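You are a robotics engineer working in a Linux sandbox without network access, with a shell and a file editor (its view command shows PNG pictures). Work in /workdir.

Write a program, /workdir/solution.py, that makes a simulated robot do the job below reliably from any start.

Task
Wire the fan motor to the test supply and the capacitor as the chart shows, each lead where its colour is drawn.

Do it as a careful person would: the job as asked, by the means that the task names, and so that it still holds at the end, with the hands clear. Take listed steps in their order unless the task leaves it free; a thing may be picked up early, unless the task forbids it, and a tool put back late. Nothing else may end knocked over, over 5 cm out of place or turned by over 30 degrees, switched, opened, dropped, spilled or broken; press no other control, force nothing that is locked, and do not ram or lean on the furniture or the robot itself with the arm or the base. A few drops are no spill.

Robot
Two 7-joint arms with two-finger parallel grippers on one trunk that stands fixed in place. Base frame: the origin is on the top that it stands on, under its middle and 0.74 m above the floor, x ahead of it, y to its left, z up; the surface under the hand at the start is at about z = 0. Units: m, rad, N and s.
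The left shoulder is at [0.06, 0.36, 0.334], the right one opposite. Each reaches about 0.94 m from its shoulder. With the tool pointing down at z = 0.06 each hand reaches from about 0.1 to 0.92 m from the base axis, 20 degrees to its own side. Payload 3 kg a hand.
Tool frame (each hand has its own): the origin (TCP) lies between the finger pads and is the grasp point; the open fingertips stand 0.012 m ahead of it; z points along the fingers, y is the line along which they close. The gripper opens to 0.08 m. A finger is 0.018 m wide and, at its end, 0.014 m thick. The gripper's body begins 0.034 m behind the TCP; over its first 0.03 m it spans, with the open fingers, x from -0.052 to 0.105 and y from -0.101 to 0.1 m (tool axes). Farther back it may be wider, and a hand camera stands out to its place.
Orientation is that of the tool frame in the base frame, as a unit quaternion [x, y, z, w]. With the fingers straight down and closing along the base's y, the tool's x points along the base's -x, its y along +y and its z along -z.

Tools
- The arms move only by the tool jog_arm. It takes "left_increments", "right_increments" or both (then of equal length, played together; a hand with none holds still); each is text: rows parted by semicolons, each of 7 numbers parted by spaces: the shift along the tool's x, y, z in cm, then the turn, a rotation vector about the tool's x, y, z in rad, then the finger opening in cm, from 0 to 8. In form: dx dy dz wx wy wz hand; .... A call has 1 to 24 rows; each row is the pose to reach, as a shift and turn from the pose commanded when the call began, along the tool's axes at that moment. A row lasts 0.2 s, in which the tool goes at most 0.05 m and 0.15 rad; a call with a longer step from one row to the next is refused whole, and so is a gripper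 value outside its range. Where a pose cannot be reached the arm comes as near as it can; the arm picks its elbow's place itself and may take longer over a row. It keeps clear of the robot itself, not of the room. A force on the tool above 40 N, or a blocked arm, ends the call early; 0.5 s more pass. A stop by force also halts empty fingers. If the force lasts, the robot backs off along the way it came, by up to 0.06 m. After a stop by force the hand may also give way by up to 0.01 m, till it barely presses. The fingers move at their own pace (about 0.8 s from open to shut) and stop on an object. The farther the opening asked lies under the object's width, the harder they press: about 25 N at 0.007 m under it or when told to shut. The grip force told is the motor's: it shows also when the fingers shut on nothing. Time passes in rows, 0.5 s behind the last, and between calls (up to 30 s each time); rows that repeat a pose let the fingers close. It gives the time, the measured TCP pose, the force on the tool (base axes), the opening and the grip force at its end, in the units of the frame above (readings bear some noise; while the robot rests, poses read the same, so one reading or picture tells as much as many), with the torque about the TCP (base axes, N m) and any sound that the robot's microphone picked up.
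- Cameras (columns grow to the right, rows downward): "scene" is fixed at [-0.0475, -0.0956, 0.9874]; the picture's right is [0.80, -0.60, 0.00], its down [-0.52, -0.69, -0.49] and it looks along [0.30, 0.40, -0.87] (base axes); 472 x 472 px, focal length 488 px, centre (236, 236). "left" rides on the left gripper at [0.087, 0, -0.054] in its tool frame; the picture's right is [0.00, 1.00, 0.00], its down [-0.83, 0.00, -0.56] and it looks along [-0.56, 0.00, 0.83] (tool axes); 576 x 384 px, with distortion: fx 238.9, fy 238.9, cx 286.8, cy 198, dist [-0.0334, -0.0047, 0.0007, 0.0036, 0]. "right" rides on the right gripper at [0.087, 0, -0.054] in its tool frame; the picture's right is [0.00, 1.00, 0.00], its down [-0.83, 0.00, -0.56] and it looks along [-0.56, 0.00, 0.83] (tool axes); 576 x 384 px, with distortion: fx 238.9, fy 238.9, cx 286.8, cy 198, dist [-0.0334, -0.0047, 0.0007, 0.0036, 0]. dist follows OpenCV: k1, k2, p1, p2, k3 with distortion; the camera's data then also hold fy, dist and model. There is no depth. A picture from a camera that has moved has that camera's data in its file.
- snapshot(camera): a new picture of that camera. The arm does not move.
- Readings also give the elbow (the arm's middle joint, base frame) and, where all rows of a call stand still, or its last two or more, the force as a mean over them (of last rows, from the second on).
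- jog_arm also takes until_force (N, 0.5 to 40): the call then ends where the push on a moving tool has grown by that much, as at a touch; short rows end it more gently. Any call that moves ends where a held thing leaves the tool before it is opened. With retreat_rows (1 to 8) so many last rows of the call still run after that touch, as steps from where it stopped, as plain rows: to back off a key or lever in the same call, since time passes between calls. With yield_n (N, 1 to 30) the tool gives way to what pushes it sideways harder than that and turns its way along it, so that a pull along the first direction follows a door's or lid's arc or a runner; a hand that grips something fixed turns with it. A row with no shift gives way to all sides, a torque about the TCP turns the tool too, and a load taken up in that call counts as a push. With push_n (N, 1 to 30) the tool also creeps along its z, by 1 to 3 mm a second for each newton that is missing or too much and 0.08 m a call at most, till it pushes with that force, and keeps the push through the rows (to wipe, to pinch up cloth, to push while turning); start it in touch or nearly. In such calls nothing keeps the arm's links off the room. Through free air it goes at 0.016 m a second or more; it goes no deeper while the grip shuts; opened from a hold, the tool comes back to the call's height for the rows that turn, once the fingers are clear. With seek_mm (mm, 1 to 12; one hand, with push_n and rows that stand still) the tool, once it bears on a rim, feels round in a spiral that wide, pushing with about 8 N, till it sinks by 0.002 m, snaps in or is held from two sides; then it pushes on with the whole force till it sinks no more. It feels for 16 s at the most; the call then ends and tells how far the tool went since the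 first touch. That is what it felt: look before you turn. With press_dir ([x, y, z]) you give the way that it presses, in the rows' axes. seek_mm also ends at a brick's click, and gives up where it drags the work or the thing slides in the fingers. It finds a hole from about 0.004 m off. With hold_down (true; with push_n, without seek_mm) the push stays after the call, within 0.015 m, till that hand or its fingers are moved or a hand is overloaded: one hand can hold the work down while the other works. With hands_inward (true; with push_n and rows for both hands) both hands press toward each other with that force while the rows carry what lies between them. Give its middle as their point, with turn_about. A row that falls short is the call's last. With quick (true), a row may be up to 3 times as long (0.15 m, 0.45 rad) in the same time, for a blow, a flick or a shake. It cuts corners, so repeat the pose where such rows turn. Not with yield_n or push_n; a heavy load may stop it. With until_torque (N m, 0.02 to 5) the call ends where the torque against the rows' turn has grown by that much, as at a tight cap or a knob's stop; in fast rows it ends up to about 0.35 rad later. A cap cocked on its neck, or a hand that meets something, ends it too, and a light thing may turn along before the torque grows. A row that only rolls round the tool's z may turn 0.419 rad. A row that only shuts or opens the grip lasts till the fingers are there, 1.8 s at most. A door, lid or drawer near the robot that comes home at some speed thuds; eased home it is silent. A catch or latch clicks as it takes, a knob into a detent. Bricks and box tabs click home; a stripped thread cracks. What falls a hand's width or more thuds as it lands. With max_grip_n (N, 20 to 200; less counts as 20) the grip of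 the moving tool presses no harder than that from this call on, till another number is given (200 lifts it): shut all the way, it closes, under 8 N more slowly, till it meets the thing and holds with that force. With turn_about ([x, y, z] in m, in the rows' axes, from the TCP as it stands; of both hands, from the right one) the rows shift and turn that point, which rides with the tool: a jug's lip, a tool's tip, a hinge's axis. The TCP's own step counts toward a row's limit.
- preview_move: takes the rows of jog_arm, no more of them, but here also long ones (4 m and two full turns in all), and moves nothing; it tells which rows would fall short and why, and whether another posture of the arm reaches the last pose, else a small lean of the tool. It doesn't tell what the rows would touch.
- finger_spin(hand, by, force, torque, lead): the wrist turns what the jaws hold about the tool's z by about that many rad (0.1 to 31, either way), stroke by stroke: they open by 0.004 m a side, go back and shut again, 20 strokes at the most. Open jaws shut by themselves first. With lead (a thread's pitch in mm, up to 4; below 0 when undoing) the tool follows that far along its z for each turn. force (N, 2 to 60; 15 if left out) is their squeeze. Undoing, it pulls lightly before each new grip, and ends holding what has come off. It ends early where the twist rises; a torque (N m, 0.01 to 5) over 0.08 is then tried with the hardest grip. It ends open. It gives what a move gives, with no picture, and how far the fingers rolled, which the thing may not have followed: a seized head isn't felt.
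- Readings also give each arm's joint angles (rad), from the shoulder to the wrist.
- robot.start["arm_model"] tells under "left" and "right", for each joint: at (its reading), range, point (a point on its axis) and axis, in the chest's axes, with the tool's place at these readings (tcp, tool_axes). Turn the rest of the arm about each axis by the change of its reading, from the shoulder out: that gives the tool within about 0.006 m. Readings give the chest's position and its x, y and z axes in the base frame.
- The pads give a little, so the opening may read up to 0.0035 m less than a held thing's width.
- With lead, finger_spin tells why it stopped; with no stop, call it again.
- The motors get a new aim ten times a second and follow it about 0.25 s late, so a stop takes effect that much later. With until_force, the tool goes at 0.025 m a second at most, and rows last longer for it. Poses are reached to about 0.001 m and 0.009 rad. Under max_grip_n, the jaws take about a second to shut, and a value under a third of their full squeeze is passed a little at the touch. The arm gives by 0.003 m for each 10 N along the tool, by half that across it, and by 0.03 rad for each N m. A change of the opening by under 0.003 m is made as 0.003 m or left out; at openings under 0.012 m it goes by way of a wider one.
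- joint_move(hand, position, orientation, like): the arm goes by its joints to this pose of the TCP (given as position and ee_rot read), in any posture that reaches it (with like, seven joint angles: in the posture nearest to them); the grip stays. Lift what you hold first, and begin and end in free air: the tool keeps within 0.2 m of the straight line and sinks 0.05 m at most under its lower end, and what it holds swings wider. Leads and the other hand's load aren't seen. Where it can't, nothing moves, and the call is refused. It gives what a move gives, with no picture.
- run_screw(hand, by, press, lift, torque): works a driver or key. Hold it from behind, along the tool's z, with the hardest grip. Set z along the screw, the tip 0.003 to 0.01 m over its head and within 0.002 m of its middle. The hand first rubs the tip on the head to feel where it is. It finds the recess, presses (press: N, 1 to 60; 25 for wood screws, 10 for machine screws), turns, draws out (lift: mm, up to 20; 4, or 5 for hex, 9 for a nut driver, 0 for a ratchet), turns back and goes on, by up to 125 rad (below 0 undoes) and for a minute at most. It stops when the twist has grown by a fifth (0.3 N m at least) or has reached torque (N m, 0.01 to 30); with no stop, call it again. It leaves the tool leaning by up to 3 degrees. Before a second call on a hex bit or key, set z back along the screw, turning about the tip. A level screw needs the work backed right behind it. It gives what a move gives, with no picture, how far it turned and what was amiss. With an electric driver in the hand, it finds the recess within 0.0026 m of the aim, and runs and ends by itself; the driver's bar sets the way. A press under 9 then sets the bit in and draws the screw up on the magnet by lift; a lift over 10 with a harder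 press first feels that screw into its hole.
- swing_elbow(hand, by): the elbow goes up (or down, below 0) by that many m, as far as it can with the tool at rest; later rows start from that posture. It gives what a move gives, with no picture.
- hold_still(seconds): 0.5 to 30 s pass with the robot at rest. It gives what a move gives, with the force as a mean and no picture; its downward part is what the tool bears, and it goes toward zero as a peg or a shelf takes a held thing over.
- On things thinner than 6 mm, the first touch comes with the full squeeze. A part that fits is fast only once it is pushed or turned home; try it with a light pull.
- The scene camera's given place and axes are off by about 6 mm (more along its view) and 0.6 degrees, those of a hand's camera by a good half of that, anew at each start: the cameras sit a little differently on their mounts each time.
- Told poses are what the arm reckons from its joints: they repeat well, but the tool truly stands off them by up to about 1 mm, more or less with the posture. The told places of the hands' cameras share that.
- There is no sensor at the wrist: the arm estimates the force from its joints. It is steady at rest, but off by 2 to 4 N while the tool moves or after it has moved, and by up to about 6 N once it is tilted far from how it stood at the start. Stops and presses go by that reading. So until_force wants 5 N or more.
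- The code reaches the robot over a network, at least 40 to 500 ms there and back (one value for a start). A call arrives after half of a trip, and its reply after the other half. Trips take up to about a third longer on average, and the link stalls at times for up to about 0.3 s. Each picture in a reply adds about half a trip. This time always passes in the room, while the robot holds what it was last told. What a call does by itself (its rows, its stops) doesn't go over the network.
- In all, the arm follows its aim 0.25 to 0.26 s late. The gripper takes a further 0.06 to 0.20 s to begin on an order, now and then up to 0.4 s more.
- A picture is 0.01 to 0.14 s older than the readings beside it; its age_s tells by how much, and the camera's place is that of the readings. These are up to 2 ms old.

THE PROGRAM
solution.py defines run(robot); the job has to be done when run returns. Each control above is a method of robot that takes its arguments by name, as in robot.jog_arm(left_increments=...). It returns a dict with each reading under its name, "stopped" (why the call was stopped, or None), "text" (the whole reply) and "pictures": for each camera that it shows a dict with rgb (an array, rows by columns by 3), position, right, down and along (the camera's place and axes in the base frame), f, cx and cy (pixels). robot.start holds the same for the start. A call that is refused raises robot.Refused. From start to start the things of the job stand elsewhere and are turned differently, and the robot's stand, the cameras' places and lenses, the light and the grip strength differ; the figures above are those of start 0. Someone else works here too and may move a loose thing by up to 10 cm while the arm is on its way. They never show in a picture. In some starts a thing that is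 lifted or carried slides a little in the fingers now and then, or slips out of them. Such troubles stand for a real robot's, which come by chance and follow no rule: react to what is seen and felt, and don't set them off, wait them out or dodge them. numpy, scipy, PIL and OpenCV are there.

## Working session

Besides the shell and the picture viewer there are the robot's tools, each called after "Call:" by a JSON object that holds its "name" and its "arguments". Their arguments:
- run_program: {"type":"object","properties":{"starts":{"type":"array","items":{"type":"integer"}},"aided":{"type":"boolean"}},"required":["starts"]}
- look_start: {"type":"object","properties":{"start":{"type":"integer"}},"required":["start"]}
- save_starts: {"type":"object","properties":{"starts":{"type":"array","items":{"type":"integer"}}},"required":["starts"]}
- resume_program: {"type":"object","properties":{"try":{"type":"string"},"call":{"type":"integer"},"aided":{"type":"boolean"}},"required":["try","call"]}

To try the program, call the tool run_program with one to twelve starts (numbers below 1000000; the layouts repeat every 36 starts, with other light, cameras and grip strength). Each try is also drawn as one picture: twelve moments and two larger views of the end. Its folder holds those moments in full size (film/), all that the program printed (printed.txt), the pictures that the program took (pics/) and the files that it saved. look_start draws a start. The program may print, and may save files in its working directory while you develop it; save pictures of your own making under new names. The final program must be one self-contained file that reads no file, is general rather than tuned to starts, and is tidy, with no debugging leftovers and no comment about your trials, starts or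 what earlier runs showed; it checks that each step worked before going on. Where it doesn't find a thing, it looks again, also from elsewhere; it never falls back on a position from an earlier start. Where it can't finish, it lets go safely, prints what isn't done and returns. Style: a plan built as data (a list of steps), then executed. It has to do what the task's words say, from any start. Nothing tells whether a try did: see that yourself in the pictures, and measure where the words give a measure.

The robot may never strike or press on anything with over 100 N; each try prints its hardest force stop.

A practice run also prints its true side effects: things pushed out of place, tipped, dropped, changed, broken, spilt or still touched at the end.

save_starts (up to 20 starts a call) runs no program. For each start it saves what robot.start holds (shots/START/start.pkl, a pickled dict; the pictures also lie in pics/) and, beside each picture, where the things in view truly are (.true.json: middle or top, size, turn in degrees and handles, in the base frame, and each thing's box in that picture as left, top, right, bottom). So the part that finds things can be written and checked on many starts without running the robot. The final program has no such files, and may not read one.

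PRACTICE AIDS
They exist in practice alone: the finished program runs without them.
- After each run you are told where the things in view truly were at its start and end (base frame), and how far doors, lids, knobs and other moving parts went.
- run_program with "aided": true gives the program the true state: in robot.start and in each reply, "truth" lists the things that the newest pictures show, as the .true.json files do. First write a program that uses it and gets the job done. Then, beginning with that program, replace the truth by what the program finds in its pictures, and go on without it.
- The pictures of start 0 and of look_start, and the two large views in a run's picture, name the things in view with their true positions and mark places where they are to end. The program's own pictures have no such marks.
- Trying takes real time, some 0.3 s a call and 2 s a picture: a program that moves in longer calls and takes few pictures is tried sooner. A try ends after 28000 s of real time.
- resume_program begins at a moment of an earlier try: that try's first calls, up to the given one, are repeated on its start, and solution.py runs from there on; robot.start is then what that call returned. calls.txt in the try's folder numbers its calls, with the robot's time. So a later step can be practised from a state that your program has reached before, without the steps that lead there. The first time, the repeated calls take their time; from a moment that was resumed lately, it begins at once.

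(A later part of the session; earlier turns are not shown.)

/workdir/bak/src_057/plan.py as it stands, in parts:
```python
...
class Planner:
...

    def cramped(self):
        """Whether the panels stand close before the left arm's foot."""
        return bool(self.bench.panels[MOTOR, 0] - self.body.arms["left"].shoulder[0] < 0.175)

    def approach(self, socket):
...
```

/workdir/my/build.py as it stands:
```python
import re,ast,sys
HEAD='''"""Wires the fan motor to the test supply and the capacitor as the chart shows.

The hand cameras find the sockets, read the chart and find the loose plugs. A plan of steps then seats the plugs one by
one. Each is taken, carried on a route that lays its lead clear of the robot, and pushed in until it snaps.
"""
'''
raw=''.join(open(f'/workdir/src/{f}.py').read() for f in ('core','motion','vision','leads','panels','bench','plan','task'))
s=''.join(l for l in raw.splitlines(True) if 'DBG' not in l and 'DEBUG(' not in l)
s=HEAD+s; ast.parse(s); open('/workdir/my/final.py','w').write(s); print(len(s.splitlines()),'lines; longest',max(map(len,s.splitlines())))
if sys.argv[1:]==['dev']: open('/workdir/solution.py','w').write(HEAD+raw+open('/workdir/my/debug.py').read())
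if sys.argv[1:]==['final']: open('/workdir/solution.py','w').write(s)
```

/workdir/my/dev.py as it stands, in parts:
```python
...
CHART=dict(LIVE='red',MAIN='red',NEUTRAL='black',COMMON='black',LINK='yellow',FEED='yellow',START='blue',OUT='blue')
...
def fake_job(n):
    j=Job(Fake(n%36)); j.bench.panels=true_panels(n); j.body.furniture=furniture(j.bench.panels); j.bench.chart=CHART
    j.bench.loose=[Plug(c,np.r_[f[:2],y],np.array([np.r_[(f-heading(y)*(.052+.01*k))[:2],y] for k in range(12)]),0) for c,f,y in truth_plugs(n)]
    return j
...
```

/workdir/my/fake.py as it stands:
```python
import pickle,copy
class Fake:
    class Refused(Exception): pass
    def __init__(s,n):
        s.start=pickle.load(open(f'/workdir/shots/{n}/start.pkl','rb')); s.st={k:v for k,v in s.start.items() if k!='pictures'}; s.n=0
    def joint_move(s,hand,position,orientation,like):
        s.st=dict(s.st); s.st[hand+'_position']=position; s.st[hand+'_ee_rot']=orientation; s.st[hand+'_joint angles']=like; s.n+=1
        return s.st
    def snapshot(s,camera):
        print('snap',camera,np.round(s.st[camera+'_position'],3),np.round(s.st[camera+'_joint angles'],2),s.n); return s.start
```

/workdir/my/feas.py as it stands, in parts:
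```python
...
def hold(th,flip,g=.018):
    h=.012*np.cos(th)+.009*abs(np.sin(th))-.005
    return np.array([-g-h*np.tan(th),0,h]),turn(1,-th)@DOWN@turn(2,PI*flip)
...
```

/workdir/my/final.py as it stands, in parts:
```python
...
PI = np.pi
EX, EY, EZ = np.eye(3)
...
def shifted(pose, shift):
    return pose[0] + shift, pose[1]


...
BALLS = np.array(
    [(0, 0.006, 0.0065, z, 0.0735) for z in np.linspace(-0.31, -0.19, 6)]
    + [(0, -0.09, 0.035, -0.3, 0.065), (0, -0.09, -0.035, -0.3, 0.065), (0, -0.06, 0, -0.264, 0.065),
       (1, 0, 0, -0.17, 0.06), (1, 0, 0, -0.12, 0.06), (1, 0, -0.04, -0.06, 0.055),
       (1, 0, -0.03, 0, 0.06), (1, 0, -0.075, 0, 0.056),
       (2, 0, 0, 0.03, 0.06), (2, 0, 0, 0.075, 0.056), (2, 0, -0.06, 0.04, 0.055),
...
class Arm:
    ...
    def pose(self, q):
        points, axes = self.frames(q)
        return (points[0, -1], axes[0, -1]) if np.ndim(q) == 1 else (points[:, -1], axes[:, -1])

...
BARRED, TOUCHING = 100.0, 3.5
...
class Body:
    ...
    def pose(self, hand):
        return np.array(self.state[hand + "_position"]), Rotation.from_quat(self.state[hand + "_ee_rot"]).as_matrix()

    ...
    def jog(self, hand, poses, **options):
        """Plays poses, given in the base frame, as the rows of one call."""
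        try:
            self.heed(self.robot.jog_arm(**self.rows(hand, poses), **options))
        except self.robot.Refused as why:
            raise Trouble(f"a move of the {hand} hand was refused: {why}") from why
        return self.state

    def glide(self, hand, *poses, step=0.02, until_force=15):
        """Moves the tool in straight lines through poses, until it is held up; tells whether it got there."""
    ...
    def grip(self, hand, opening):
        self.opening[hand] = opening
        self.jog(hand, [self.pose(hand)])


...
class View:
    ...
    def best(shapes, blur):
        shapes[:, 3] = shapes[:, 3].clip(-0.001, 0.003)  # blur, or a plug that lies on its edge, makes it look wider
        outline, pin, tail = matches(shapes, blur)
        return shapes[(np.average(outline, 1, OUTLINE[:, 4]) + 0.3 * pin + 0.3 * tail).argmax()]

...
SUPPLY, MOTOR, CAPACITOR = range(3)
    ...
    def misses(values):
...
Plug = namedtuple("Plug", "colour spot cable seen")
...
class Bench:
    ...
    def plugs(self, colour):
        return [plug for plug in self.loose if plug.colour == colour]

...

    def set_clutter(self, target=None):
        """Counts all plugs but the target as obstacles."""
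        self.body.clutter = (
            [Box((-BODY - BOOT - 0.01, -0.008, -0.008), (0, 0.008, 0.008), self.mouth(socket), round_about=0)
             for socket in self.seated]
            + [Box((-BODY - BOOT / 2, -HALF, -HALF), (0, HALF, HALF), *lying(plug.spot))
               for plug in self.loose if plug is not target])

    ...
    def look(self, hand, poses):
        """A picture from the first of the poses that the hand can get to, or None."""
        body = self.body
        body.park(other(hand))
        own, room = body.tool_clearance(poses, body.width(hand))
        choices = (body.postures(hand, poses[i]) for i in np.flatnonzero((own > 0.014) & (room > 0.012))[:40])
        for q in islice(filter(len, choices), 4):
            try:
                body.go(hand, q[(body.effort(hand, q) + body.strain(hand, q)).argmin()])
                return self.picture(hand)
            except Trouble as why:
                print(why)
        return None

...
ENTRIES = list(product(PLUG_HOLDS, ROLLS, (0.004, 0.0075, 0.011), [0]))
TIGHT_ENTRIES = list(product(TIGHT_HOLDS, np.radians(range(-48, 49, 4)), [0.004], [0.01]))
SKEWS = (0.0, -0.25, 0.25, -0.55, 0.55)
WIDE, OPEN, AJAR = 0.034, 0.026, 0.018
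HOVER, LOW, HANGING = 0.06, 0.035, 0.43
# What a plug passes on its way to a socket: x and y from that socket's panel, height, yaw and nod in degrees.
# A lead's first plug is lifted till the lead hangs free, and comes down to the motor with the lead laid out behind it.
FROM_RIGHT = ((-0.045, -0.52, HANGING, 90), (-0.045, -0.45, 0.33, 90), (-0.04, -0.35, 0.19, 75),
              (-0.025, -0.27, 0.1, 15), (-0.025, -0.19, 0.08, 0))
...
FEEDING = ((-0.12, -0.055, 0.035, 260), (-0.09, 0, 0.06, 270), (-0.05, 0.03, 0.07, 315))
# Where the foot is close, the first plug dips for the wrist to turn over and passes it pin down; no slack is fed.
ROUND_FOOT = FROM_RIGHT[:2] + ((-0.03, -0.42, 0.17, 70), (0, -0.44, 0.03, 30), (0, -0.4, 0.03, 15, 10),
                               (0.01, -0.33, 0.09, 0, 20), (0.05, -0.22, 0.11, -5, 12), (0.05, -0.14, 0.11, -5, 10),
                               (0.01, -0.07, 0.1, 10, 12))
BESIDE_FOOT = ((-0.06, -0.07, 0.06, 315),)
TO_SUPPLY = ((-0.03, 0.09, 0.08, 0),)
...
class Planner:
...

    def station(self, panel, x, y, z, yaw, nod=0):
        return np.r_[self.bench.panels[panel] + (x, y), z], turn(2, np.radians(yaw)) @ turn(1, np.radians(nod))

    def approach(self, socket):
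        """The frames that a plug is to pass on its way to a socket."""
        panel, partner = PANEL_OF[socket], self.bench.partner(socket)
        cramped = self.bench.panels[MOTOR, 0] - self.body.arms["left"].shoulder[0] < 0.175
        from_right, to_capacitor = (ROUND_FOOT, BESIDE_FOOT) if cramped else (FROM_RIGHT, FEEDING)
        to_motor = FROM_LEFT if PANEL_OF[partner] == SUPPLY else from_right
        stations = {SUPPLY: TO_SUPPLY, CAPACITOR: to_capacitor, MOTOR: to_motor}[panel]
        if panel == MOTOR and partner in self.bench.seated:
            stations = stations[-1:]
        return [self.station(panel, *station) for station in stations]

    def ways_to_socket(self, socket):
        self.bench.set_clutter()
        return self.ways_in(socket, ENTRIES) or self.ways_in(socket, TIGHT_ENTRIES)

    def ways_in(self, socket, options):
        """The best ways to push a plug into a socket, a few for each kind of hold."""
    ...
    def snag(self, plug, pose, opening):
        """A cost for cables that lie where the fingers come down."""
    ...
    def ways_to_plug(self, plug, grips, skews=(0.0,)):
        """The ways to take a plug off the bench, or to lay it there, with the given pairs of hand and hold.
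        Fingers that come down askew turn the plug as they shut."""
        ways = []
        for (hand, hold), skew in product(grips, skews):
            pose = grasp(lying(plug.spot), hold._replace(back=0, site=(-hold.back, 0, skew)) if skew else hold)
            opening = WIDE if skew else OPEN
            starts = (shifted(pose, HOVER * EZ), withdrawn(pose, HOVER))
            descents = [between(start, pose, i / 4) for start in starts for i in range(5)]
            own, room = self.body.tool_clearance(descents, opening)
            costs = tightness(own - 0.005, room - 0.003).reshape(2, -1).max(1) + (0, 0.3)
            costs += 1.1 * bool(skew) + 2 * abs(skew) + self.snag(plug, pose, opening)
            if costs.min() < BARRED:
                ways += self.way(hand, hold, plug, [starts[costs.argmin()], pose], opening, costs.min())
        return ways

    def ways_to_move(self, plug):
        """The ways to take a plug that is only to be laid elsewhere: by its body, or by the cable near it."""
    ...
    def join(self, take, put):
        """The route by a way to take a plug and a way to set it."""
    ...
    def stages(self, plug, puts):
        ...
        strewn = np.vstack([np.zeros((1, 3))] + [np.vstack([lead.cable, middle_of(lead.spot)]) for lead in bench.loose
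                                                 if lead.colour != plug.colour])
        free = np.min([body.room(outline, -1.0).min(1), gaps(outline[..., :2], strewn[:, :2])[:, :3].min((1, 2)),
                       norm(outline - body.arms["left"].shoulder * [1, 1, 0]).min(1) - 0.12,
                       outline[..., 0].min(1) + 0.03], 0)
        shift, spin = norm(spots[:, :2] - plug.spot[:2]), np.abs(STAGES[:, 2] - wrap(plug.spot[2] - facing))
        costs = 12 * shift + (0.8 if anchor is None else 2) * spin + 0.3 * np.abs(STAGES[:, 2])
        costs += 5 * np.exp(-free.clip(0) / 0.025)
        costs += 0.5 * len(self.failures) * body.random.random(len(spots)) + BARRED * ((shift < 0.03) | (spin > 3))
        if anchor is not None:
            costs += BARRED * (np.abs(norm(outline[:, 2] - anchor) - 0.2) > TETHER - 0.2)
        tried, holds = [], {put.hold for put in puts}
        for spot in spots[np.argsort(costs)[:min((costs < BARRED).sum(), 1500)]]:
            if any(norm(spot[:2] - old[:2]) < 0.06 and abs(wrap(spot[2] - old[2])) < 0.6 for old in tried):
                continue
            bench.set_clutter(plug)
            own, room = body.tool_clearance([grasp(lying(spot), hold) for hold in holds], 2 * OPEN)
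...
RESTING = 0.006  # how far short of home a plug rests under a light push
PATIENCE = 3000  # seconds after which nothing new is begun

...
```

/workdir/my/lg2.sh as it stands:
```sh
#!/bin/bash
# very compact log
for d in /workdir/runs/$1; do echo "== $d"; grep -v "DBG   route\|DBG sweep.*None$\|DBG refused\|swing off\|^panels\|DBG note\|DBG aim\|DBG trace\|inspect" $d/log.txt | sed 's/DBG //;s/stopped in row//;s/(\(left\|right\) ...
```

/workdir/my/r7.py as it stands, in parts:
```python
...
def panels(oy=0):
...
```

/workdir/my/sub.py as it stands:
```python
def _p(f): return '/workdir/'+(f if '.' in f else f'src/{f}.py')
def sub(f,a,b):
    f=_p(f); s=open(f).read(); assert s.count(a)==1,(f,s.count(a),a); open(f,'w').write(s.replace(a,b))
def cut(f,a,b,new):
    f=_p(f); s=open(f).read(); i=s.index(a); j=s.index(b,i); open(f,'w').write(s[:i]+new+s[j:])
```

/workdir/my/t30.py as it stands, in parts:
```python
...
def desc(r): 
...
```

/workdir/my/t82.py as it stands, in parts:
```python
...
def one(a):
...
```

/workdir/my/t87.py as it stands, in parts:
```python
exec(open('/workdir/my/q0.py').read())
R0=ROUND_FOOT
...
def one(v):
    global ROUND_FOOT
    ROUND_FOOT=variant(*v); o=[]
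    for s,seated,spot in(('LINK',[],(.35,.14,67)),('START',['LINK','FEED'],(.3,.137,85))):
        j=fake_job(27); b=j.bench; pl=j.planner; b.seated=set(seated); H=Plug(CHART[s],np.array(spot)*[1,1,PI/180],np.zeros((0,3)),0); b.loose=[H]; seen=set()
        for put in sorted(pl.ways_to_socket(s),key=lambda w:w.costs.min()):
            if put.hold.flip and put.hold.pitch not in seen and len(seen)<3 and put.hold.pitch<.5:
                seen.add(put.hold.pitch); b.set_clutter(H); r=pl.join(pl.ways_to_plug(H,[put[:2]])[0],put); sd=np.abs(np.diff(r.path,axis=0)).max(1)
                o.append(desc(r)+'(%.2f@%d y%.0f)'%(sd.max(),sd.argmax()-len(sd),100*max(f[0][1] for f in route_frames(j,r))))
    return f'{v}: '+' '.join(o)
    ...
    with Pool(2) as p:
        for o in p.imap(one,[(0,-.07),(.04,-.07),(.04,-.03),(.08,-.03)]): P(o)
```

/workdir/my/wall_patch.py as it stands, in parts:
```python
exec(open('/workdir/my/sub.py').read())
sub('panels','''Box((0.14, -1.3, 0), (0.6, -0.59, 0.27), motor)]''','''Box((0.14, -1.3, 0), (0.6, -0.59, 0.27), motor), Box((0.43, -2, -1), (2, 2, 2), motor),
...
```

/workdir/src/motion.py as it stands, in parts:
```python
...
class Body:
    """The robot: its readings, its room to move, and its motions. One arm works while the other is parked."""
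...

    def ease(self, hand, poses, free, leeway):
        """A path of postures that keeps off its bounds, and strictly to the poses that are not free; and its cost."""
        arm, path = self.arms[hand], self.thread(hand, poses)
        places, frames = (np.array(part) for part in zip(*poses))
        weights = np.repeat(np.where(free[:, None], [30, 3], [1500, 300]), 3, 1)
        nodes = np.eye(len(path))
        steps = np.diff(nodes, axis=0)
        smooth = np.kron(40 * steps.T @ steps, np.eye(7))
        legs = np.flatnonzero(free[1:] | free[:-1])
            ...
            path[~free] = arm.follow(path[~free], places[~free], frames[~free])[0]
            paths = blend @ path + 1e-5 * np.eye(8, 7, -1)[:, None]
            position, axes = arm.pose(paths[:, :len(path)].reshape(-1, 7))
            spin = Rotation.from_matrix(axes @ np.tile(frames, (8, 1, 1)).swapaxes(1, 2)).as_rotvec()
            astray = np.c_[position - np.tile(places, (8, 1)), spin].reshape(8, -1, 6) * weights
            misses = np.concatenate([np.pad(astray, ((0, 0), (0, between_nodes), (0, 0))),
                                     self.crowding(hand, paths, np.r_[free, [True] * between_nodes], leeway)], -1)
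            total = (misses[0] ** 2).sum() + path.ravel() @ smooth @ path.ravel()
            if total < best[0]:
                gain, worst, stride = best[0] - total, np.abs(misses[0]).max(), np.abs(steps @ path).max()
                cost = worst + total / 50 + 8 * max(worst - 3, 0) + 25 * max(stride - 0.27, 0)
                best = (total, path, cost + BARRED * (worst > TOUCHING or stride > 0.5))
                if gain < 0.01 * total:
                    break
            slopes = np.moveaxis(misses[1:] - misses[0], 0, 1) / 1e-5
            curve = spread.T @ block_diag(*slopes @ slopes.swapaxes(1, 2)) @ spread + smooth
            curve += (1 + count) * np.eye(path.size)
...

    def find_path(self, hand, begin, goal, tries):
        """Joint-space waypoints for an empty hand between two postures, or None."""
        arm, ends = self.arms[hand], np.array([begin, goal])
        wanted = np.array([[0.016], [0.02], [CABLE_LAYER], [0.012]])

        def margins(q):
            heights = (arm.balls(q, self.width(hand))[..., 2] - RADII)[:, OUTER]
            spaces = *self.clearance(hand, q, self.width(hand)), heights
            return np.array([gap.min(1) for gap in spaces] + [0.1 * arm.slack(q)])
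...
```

View /workdir/my/z.png

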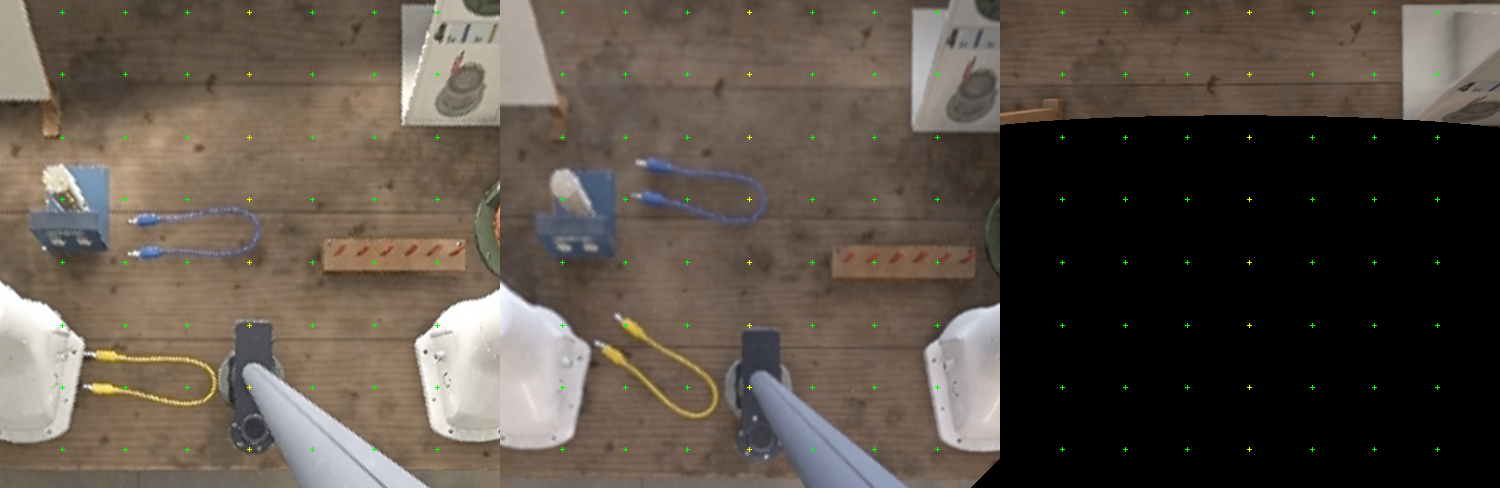

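```bash
cd /workdir; for n in 118 99 154; do grep "note.*yel\|^panels" runs/063_start$n/log.txt | sed 's/blu([^)]*)[0-9]*//g;s/ mounts.*//' | sed -n '1p;5,9p' | tr '\n' ' '; echo; done; cat > my/t89.py <<'EOF'
exec(open('/workdir/my/t30.py').read().split("def one")[0]); P=builtins.print
def one(a):
    s,seated,y,yaw=a; j=fake_job(27); b=j.bench; pl=j.planner; b.seated=set(seated); b.loose=[]; puts=pl.ways_to_socket(s); o=f'{s} y{y} yaw{yaw} puts{len(puts)}: '
    for x in np.arange(.07,.2,.02):
        H=Plug(CHART[s],np.array([x,y,np.radians(yaw)]),np.zeros((0,3)),0); b.loose=[H]; b.set_clutter(H)
        o+=' %.2f:%d/%d/%d'%(x,len(pl.ways_to_socket(s)),(b.set_clutter(H),len(pl.ways_to_plug(H,{p[:2] for p in puts},SKEWS)))[1],len(pl.ways_to_move(H)))
    return o
if __name__=='__main__':
    with Pool(2) as p:
        for o in p.imap(one,[('FEED',['LINK'],y,yaw) for y in(.18,.19,.2,.21) for yaw in(-90,-100)]): P(o,flush=True)
EOF
OMP_NUM_THREADS=1 timeout 500 python my/t89.py; S=1 OMP_NUM_THREADS=1 python my/t82.py FEED LINK .119,.202,-99 .088,.21,-105
```

```text
panels [[0.2103, 0.6952], [0.2104, 0.5399], [0.2099, 0.2749]] DBG note 10 yel(0.334,0.149,52)12 yel(0.121,0.199,118)16   DBG note 11 yel(0.334,0.150,53)13 yel(0.121,0.199,118)16   DBG note 12 yel(0.179,0.207,-82)10   DBG note 13 yel(0.178,0.207,-81)11   DBG note 14 yel(0.123,0.189,-98)9   
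panels [[0.2073, 0.6956], [0.2085, 0.5411], [0.2097, 0.2749]] DBG note 11 yel(0.423,0.174,87)10   DBG note 12 yel(0.423,0.174,87)10   DBG note 13 yel(0.422,0.175,89)13   DBG note 14 yel(0.098,0.204,-95)11   DBG note 15 yel(0.098,0.203,-96)11   
panels [[0.2094, 0.6952], [0.2096, 0.5399], [0.2092, 0.2744]] DBG note 10 yel(0.325,0.156,52)10 DBG note 11 yel(0.324,0.153,52)10 yel(0.118,0.204,115)14   DBG note 12 yel(0.326,0.154,51)12 yel(0.118,0.204,115)14   DBG note 13 yel(0.199,0.203,-85)9   DBG note 14 yel(0.200,0.203,-84)18   
FEED y0.18 yaw-90 puts7:  0.07:7/0/18 0.09:7/0/26 0.11:7/0/32 0.13:7/5/36 0.15:1/7/42 0.17:0/8/53 0.19:0/0/41
FEED y0.18 yaw-100 puts7:  0.07:7/0/14 0.09:7/0/20 0.11:7/0/30 0.13:7/3/37 0.15:1/6/43 0.17:0/7/57 0.19:0/0/41
FEED y0.19 yaw-90 puts7:  0.07:7/0/20 0.09:7/0/27 0.11:7/0/20 0.13:7/0/26 0.15:3/0/30 0.17:0/1/39 0.19:0/0/30
FEED y0.19 yaw-100 puts7:  0.07:7/0/18 0.09:7/0/20 0.11:7/0/20 0.13:7/0/27 0.15:2/5/39 0.17:0/0/44 0.19:0/0/31
FEED y0.2 yaw-90 puts7:  0.07:7/0/10 0.09:7/0/16 0.11:7/0/16 0.13:7/0/16 0.15:7/0/24 0.17:1/0/28 0.19:1/0/18
FEED y0.2 yaw-100 puts7:  0.07:7/0/9 0.09:7/0/14 0.11:7/0/16 0.13:7/0/19 0.15:5/0/28 0.17:1/0/30 0.19:1/0/19
FEED y0.21 yaw-90 puts7:  0.07:7/0/0 0.09:7/0/2 0.11:7/0/8 0.13:7/0/9 0.15:7/0/18 0.17:7/0/16 0.19:7/0/6
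FEED y0.21 yaw-100 puts7:  0.07:7/0/0 0.09:7/0/4 0.11:7/0/6 0.13:7/0/16 0.15:7/0/17 0.17:7/0/14 0.19:7/0/6
FEED [0.119, 0.202, -99.0] takes 0 none moves 14 r1/-15:4[   0.145    0.173 -105.   ] 5s
FEED [0.088, 0.21, -105.0] takes 0 none moves 4 r0/-40s:10[   0.145    0.173 -105.   ] 4s
```

```bash
cd /workdir && my/lg2.sh "063_start209" 70 | grep "r1/10/44" | sed 's/.*pC/pC/' | cut -c1-900; my/lg2.sh "063_start135" 70 | grep "l1/20/-15" | sed 's/.*p12/p12/' | cut -c1-1300; grep -n "grasp_force\|grip force" runs/063_start209/calls.txt | head -3; sed -n '1,3p' runs/063_start209/calls.txt | cut -c1-300; grep -n "def fake_job" -A22 my/dev.py
```

```text
pC [ 1.5 0.8 -0.1] [-11 2 0]  |pR [-6.7 0. 0.2] [-3 -2 0]  |p28 [-3.7 0.1 0.6] [-28 2 0]  |p28 [-3.7 0.1 0.6] [-28 2 0]  |pS8 [-1.7 0.1 0.6] [-33 1 0]  |p30 [-0.3 -0.1 0.6] [-30 2 1]  |pR [3.7 0.1 0.4] [-11 0 -1]  |p28 [3.7 0.2 0.5] [-28 0 0]  |p28 [3.7 0.1 0.6] [-29 1 0]  |pS14 [3.7 0.2 0.7] [-36 0 1]  |pR [3.2 0.1 0.1] [-2 2 2]  |p30 [3.8 0.1 0.6] [-31 2 2]  |pR [3.6 0. 0.7] [-4 0 2] 
pC [-0.5 -0.1 0.6] [-10 0 2]  | before [ 2. 0.7 -0.2] w 0.012 F [-1 0 0] |p12 [ 2.4 -0.3 0.1] [-5 0 0] sunk6.3  |pR [-7.8 -0.7 1. ] [-2 1 2]  |p28 [-7.3 -0.9 1.1] [-28 0 1]  |p28 [-7.2 -0.9 1.1] [-28 0 1]  |pS8 [-1. -0.7 1.1] [-30 0 2]  |pR [ 3.5 -0.4 0.7] [-14 -1 2]  |p30 [ 3.6 -0.7 0.8] [-30 1 2]  |pR [ 3.3 -0.8 0.9] [-3 0 2]  |p28 [ 3.4 -0.6 1. ] [-28 -1 2]  |p28 [ 3.4 -0.6 1.1] [-30 -2 2]  |pS14 [ 3.6 -0.6 1.1] [-39 -2 2]  |pR [ 3.4 -0.7 0.9] [-3 -1 0]  |p30 [ 3.6 -0.7 1.2] [-32 -2 1]  |pR [ 3.2 -1. 1.3] [-3 0 0] 
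p12 [-10.5 0.6 0.5] [-1 0 0] sunk2.0  |p28 [-10.4 0.6 0.6] [-31 -4 -2]  |p14 [-10.2 0.6 0.4] [-14 0 6]  |p14 [-9.6 0.4 -0.1] [-12 0 10]  |p14 [-9.6 0.4 -0.1] [-15 -3 5]  |p14 [-9.4 0.4 -0.1] [-14 -2 -1]  |p14 [-9.3 0.3 -0.1] [-8 -2 -8]  |p14 [-9. 0.4 0.2] [-13 -4 -14]  |p14 [-8.8 0.5 0.3] [-14 -6 -17]  |p14 [-8.7 0.3 0.3] [-15 -2 0]  |p28 [-8.5 0.3 0.3] [-29 -4 -1]  |pS8 [-8.3 0.3 0.2] [-4 0 -3] |p30 [-7.9 0.4 0.2] [-32 -4 -3]  |p28 [-7.4 0.5 0.3] [-28 -5 -5]  |p14 [-7.2 0.5 0.2] [-14 0 0]  |p14 [-6.5 0.4 0. ] [-13 -1 7]  |p14 [-6.4 0.4 0. ] [-14 -1 0]  |p14 [-6.4 0.4 0. ] [-12 -3 -6]  |p14 [-6.3 0.4 0. ] [-11 -3 -13]  |p14 [-6.1 0.4 0.1] [-14 -6 -18]  |p14 [-6. 0. 0.2] [-12 -1 -4]  |p28 [-5.5 0.1 0.2] [-29 -3 -4]  |KNOCK 4 passed its limit at 45 N (the readings [0.1851, 0.5232, 0.0528 |pS14 [-5.5 0.1 0.2] [-3 -1 0] |p30 [-4.4 0.2 0.2] [-34 -4 2] 
1 1.2 s jog_arm
2 2.3 s jog_arm
3 4.8 s joint_move
55:def fake_job(n):
56-    j=Job(Fake(n%36)); j.bench.panels=true_panels(n); j.body.furniture=furniture(j.bench.panels); j.bench.chart=CHART
57-    j.bench.loose=[Plug(c,np.r_[f[:2],y],np.array([np.r_[(f-heading(y)*(.052+.01*k))[:2],y] for k in range(12)]),0) for c,f,y in truth_plugs(n)]
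58-    return j
59-def scatter(x,y,c,xr,yr,cr,W=560,H=380,gx=None,gy=None):
60-    im=np.full((H,W,3),255,np.uint8); X=lambda v:int((v-xr[0])/(xr[1]-xr[0])*W); Y=lambda v:int(H-(v-yr[0])/(yr[1]-yr[0])*H)
61-    for v in np.arange(np.ceil(xr[0]/gx)*gx,xr[1],gx): cv2.line(im,(X(v),0),(X(v),H),(215,)*3); cv2.putText(im,'%g'%round(v,4),(X(v)+2,H-3),0,.35,(0,0,0))
62-    for v in np.arange(np.ceil(yr[0]/gy)*gy,yr[1],gy): cv2.line(im,(0,Y(v)),(W,Y(v)),(215,)*3); cv2.putText(im,'%g'%round(v,4),(2,Y(v)-2),0,.35,(0,0,0))
63-    col=cv2.applyColorMap((ramp(np.array(c,float),*cr)*255).astype(np.uint8)[:,None],cv2.COLORMAP_JET)[:,0]
64-    for a,b,k in zip(x,y,col): cv2.circle(im,(X(a),Y(b)),2,[int(v*.85) for v in k],-1)
65-    return im
```

```bash
cd /workdir && cat > /tmp/e.py <<'EOF'
exec(open('/workdir/my/sub.py').read())
cut('plan',"ROUND_FOOT = ","BESIDE_FOOT","""ROUND_FOOT = (FROM_RIGHT[0], (-0.065, -0.64, HANGING, 85), (-0.06, -0.58, 0.33, 85), (-0.035, -0.49, 0.18, 70),
              (0, -0.44, 0.03, 30), (0, -0.4, 0.03, 15, 10), (0.01, -0.33, 0.09, 0, 20), (0.05, -0.22, 0.11, -5, 12),
              (0.05, -0.14, 0.11, -5, 10), (0.01, -0.07, 0.1, 10, 12))
""")
sub('plan','''        cramped = self.bench.panels[MOTOR, 0] - self.body.arms["left"].shoulder[0] < 0.175
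        from_right, to_capacitor = (ROUND_FOOT, BESIDE_FOOT) if cramped else (FROM_RIGHT, FEEDING)
''','''        from_right, to_capacitor = (ROUND_FOOT, BESIDE_FOOT) if self.cramped() else (FROM_RIGHT, FEEDING)
''')
sub('plan','''    def approach(self, socket):''','''    def cramped(self):
        return self.bench.panels[MOTOR, 0] - self.body.arms["left"].shoulder[0] < 0.175

    def approach(self, socket):''')
sub('plan','''        self.bench.set_clutter()
        return self.ways_in(socket, ENTRIES) or self.ways_in(socket, TIGHT_ENTRIES)
''','''        self.bench.set_clutter(*self.bench.plugs(self.bench.chart[socket]))
        entries = [entry for entry in ENTRIES if entry[0].flip or not self.cramped()]
        return self.ways_in(socket, entries) or self.ways_in(socket, TIGHT_ENTRIES)
''')
sub('bench','''    def set_clutter(self, target=None):
        """Counts all plugs but the target as obstacles."""''','''    def set_clutter(self, *targets):
        """Counts all plugs but the targets as obstacles."""''')
sub('bench',"for plug in self.loose if plug is not target])","for plug in self.loose if all(plug is not target for target in targets)])")
sub('plan',"((shift < 0.03) | (spin > 3))","((shift < 0.02) | (spin > 3))")
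sub('plan','''            costs += 1.1 * bool(skew) + 2 * abs(skew) + self.snag(plug, pose, opening)
''','''            costs += 1.1 * bool(skew) + 2 * abs(skew) + BARRED * (abs(skew) > 0.3 and hold.back < 0.01)
            costs += self.snag(plug, pose, opening)
''')
sub('task','''        body = self.body
        body.glide(hand, shifted(body.pose(hand), -0.001 * EX))
        body.grip(hand, AJAR)
        body.glide(hand, shifted(body.pose(hand), (home[0] - body.pose(hand)[0] - RESTING) * EX), step=0.005)
''','''        body = self.body
        body.jog(hand, [shifted(body.pose(hand), GIVE * min(body.state[hand + "_ft_force"][0], -4) * EX)])
        body.grip(hand, AJAR)
        behind = shifted(body.pose(hand), (home[0] - body.pose(hand)[0] - RESTING) * EX)
        body.glide(hand, behind, step=0.005, until_force=30)
''')
sub('task','PATIENCE = ','GIVE = 0.00025  # how far the arm gives for each newton\nPATIENCE = ')
EOF
python /tmp/e.py; grep -n "set_clutter(" src/*.py | cut -c1-170; python my/build.py dev; sed -i 's/ROUND_FOOT=variant(\*v); o=\[\]/o=[]/;s/\[(0,-.07),(.04,-.07),(.04,-.03),(.08,-.03)\]/[0]/' my/t87.py; OMP_NUM_THREADS=1 python my/t87.py;  OMP_NUM_THREADS=1 timeout 500 python my/t30.py 10 27 29 0
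```

```text
src/bench.py:98:    def set_clutter(self, *targets):
src/bench.py:197:        self.set_clutter()
src/plan.py:116:        self.bench.set_clutter(*self.bench.plugs(self.bench.chart[socket]))
src/plan.py:171:        self.bench.set_clutter(plug)
src/plan.py:173:        self.bench.set_clutter()
src/plan.py:234:        self.bench.set_clutter(take.plug)
src/plan.py:265:        self.bench.set_clutter(plug)
src/plan.py:271:        bench.set_clutter(plug)
src/plan.py:293:            bench.set_clutter(plug)
src/task.py:33:            bench.set_clutter(min(bench.plugs(colour), key=lambda seen: norm(seen.spot[:2] - found[:2]), default=None))
src/task.py:45:        bench.set_clutter()
1877 lines; longest 120
0: l1/20/-15:116(0.28@-4 y54) l1/8/-12:124(0.77@-2 y55) l1/4/-12:11(0.32@-2 y52) l1/6/-12:126(0.86@-2 y55)
10 LIN STAGE r0/20:4 | STA l1/4/-12s:14 88s
27 LIN STAGE r0/20s:8 | STA l1/4/-12:11 | aside l1/40:2 | COM l1/11/-15:4 | MAI l1/20/-10:4 79s
29 LIN STAGE l0/20s:13 | COM l1/11/-15:3 | MAI l1/35/-10:4 82s
0 aside r0/0s:6 | LIN l1/20/-20:14 | STA r1/0/30:11 | MAI l1/35/-15:5 67s
```

```bash
cd /workdir && R="0,-44,3/30 0,-40,3/15,10 1,-33,9/0,20 5,-22,11/-5,12 5,-14,11/-5,10 1,-7,10/10,12"; H="-4.5,-52,43/90"; OMP_NUM_THREADS=1 python my/q4.py 27 LINK "" .35,.14,67 l1/20/-15/16 "$H -6.5,-64,43/85 -6,-58,33/85 -3.5,-49,18/70 $R" "$H -6.5,-64,43/75 -6,-58,33/75 -3.5,-49,18/65 $R" "$H -5.5,-62,43/85 -5,-56,33/85 -3.5,-49,18/70 $R" | sed "s|$R||"; V=70 OMP_NUM_THREADS=1 python my/q4.py 27 LINK "" .35,.14,67 l1/20/-15/16 "$H -6.5,-64,43/85 -6,-58,33/85 -3.5,-49,18/70 $R" | sed "s|$R||"
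```

```text
l1/20/-15/16 -4.5,-52,43/90 -6.5,-64,43/85 -6,-58,33/85 -3.5,-49,18/70 : cost 12 n68 own 12@64:L8 room 15@53:L8 lee 10@54 slack 0.10@54:j6 stride 0.29@64 q2min 0.00
l1/20/-15/16 -4.5,-52,43/90 -6.5,-64,43/75 -6,-58,33/75 -3.5,-49,18/65 : cost 12 n68 own 12@64:L8 room 15@53:L8 lee 10@54 slack 0.10@54:j6 stride 0.29@64 q2min 0.00
l1/20/-15/16 -4.5,-52,43/90 -5.5,-62,43/85 -5,-56,33/85 -3.5,-49,18/70 : cost 10 n67 own 12@62:L8 room 16@52:L8 lee 8@53 slack 0.10@53:j6 stride 0.27@62 q2min 0.02
l1/20/-15/16 -4.5,-52,43/90 -6.5,-64,43/85 -6,-58,33/85 -3.5,-49,18/70 : cost 12 n68 own 12@64:L8 room 15@53:L8 lee 10@54 slack 0.10@54:j6 stride 0.29@64
    14,-40,7/67,0,0  -0.70 0.88 1.38 2.60 -1.39 1.24 -0.19
    13,-41,6/69,-1,0  -0.63 0.93 1.34 2.58 -1.41 1.28 -0.12
    11,-42,10/71,-1,0  -0.66 0.94 1.50 2.58 -1.28 1.38 -0.08
    9,-44,15/74,-2,0  -0.67 0.95 1.65 2.56 -1.15 1.48 -0.03
    7,-46,19/77,-1,0  -0.65 0.96 1.78 2.52 -1.03 1.57 0.02
    5,-47,24/79,-1,0  -0.63 0.96 1.89 2.47 -0.91 1.65 0.08
    3,-48,28/82,-1,0  -0.59 0.95 1.98 2.40 -0.81 1.73 0.14
    1,-49,33/84,-1,0  -0.55 0.93 2.06 2.31 -0.71 1.80 0.20
    -2,-51,37/86,-1,0  -0.50 0.89 2.12 2.21 -0.63 1.87 0.26
    -4,-52,42/87,1,1  -0.44 0.85 2.15 2.10 -0.56 1.91 0.30
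    -5,-56,43/88,3,2  -0.34 0.80 2.09 2.01 -0.55 1.86 0.30
    -6,-61,43/88,8,4  -0.24 0.75 2.00 1.93 -0.55 1.76 0.27
    -6,-62,40/87,9,4  -0.22 0.73 1.94 1.96 -0.55 1.69 0.25
    -6,-59,35/86,4,5  -0.28 0.73 1.92 2.09 -0.55 1.64 0.22
    -5,-57,31/84,3,5  -0.37 0.72 1.91 2.23 -0.56 1.56 0.16
    -4,-54,27/80,3,5  -0.47 0.69 1.92 2.37 -0.59 1.45 0.09
    -4,-52,22/76,3,3  -0.58 0.63 1.94 2.51 -0.64 1.31 0.01
    -3,-49,18/70,2,0  -0.67 0.53 1.97 2.63 -0.69 1.16 -0.07
    -3,-48,15/63,2,-4  -0.75 0.40 2.02 2.74 -0.76 0.97 -0.14
    -2,-47,11/55,2,-7  -0.85 0.25 2.07 2.82 -0.87 0.74 -0.18
    -0,-47,8/46,1,-11  -0.96 0.04 2.13 2.86 -1.04 0.48 -0.16
    0,-46,5/33,-1,-11  -1.05 -0.21 2.20 2.84 -1.30 0.23 -0.08
    1,-45,3/21,2,-7  -1.10 -0.38 2.17 2.78 -1.64 -0.01 0.02
    0,-41,3/12,7,-1  -1.06 -0.45 2.03 2.76 -1.97 -0.21 0.09
    1,-38,6/6,11,2  -0.94 -0.40 1.80 2.80 -2.21 -0.31 0.09
    1,-36,9/2,16,-0  -0.78 -0.30 1.48 2.83 -2.38 -0.37 0.02
    4,-33,11/-5,18,-5  -0.59 -0.17 1.06 2.82 -2.56 -0.41 -0.13
    0,-27,11/-10,28,-11  -0.52 -0.05 0.64 2.89 -2.69 -0.48 -0.40
    6,-20,11/-4,19,-7  -0.75 -0.09 0.51 2.88 -2.68 -0.39 -0.70
    6,-16,10/-5,17,-7  -0.93 -0.08 0.49 2.88 -2.67 -0.38 -0.93
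    5,-12,10/-2,15,-7  -1.12 -0.06 0.45 2.87 -2.67 -0.37 -1.11
    4,-11,10/-2,15,-10  -1.27 -0.04 0.45 2.88 -2.65 -0.41 -1.27
    -1,-10,9/1,15,-20  -1.55 0.12 0.37 2.88 -2.69 -0.44 -1.49
    -5,-0,7/12,8,-13  -1.96 0.21 0.34 2.79 -2.64 -0.37 -1.84 q2min 0.00
```

```bash
cd /workdir && cat > my/t90.py <<'EOF'
exec(open('/workdir/my/q0.py').read())
import inspect,textwrap
src=open('/workdir/src/motion.py').read(); i=src.index('    def ease('); k=src.index('    def find_path(')
e=textwrap.dedent(src[i:k]).replace("        if total < best[0]:","        w=np.abs(misses[0]); TR.append('%.0f/%.1f@%d:%d/%.2f'%(total,w.max(),w.max(1).argmax()-len(path),w.max(0).argmax(),np.abs(steps@path).max()))\n        if total < best[0]:")
exec(e); Body.ease=ease
for s,seated,spot in(('LINK',[],(.35,.14,67)),('START',['LINK','FEED'],(.3,.137,85))):
    j=fake_job(27); b=j.bench; pl=j.planner; b.seated=set(seated); H=Plug(CHART[s],np.array(spot)*[1,1,PI/180],np.zeros((0,3)),0); b.loose=[H]; seen=set()
    for put in sorted(pl.ways_to_socket(s),key=lambda w:w.costs.min()):
        if put.hold.flip and put.hold.pitch not in seen and len(seen)<3 and put.hold.pitch<.5:
            seen.add(put.hold.pitch); b.set_clutter(H); TR=[]; r=pl.join(pl.ways_to_plug(H,[put[:2]])[0],put); P(desc(r),len(BALLS),*TR)
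EOF
OMP_NUM_THREADS=1 python my/t90.py
```

```text
l1/20/-15:116 112 1663/8.9@62:230/0.45 630/6.5@-17:230/0.36 222/3.8@-17:230/0.24 169/2.9@-17:230/0.31 165/3.0@53:230/0.28 162/2.9@-17:230/0.28 160/3.8@53:230/0.28
l1/8/-12:124 112 2928/9.1@61:230/0.57 1127/7.0@61:230/0.61 468/4.6@61:230/0.72 294/3.1@61:230/0.75 216/2.4@60:230/0.80 202/2.2@-5:1/0.78 200/2.2@-5:1/0.77
l1/4/-12:11 112 2373/8.5@-16:230/0.57 1214/6.9@-16:230/0.44 582/5.1@50:230/0.42 234/3.1@50:230/0.38 165/1.9@-16:108/0.38 155/1.3@63:230/0.35 152/1.3@63:230/0.34 150/1.3@63:230/0.33 149/1.3@63:230/0.32
l1/6/-12:126 112 2831/10.7@-5:230/0.62 1473/8.0@61:230/0.68 616/5.7@61:230/0.78 291/3.1@61:230/0.85 232/2.3@63:230/0.90 220/2.2@63:230/0.86 218/2.2@63:230/0.86
```

```bash
cd /workdir && cat > /tmp/e.py <<'EOF'
exec(open('/workdir/my/sub.py').read())
cut('plan',"ROUND_FOOT = ","BESIDE_FOOT","""ROUND_FOOT = (FROM_RIGHT[0], (-0.065, -0.64, HANGING, 85), (-0.06, -0.58, 0.33, 85), (-0.035, -0.49, 0.18, 70),
              (0, -0.44, 0.03, 30), (0, -0.4, 0.03, 15, 8), (0.01, -0.35, 0.09, 0, 12, -5), (0, -0.27, 0.11, -5, 22, -11),
              (0.05, -0.2, 0.11, 0, 12, -9), (0.045, -0.12, 0.1, 0, 9, -9), (0, -0.11, 0.1, 0, 9, -18),
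              (-0.03, -0.075, 0.085, 13, 10, -17))
""")
cut('plan',"    def station(","    def cramped","""    def station(self, panel, x, y, z, yaw, nod=0, roll=0):
        axes = Rotation.from_euler("ZYX", (yaw, nod, roll), degrees=True).as_matrix()
        return np.r_[self.bench.panels[panel] + (x, y), z], axes

""")
sub('plan',"height, yaw and nod in degrees.","height, then yaw, nod and roll in degrees.")
EOF
python /tmp/e.py; OMP_NUM_THREADS=1 python my/t90.py
```

```text
l1/20/-15:7 112 1113/5.5@49:45/0.47 395/3.3@64:230/0.36 225/3.1@-19:230/0.31 168/2.7@54:230/0.30 151/1.5@54:230/0.29 150/1.9@-18:230/0.27
l1/8/-12:9 112 821/4.1@-49:42/0.49 322/2.5@52:230/0.32 153/1.8@66:230/0.26 138/1.6@66:230/0.26 132/1.6@66:230/0.26 130/1.6@66:230/0.27 130/1.6@66:230/0.27
l1/4/-12:9 112 884/3.6@52:230/0.57 435/2.6@52:230/0.41 180/1.9@66:230/0.26 144/1.7@66:230/0.26 137/1.6@66:230/0.26 136/1.6@66:230/0.26 134/1.6@66:230/0.26
l1/6/-12:9 112 819/3.6@52:230/0.52 316/2.5@52:230/0.34 156/1.8@66:230/0.26 137/1.6@66:230/0.26 132/1.6@66:230/0.26 131/1.6@66:230/0.26 130/1.6@66:230/0.26
```

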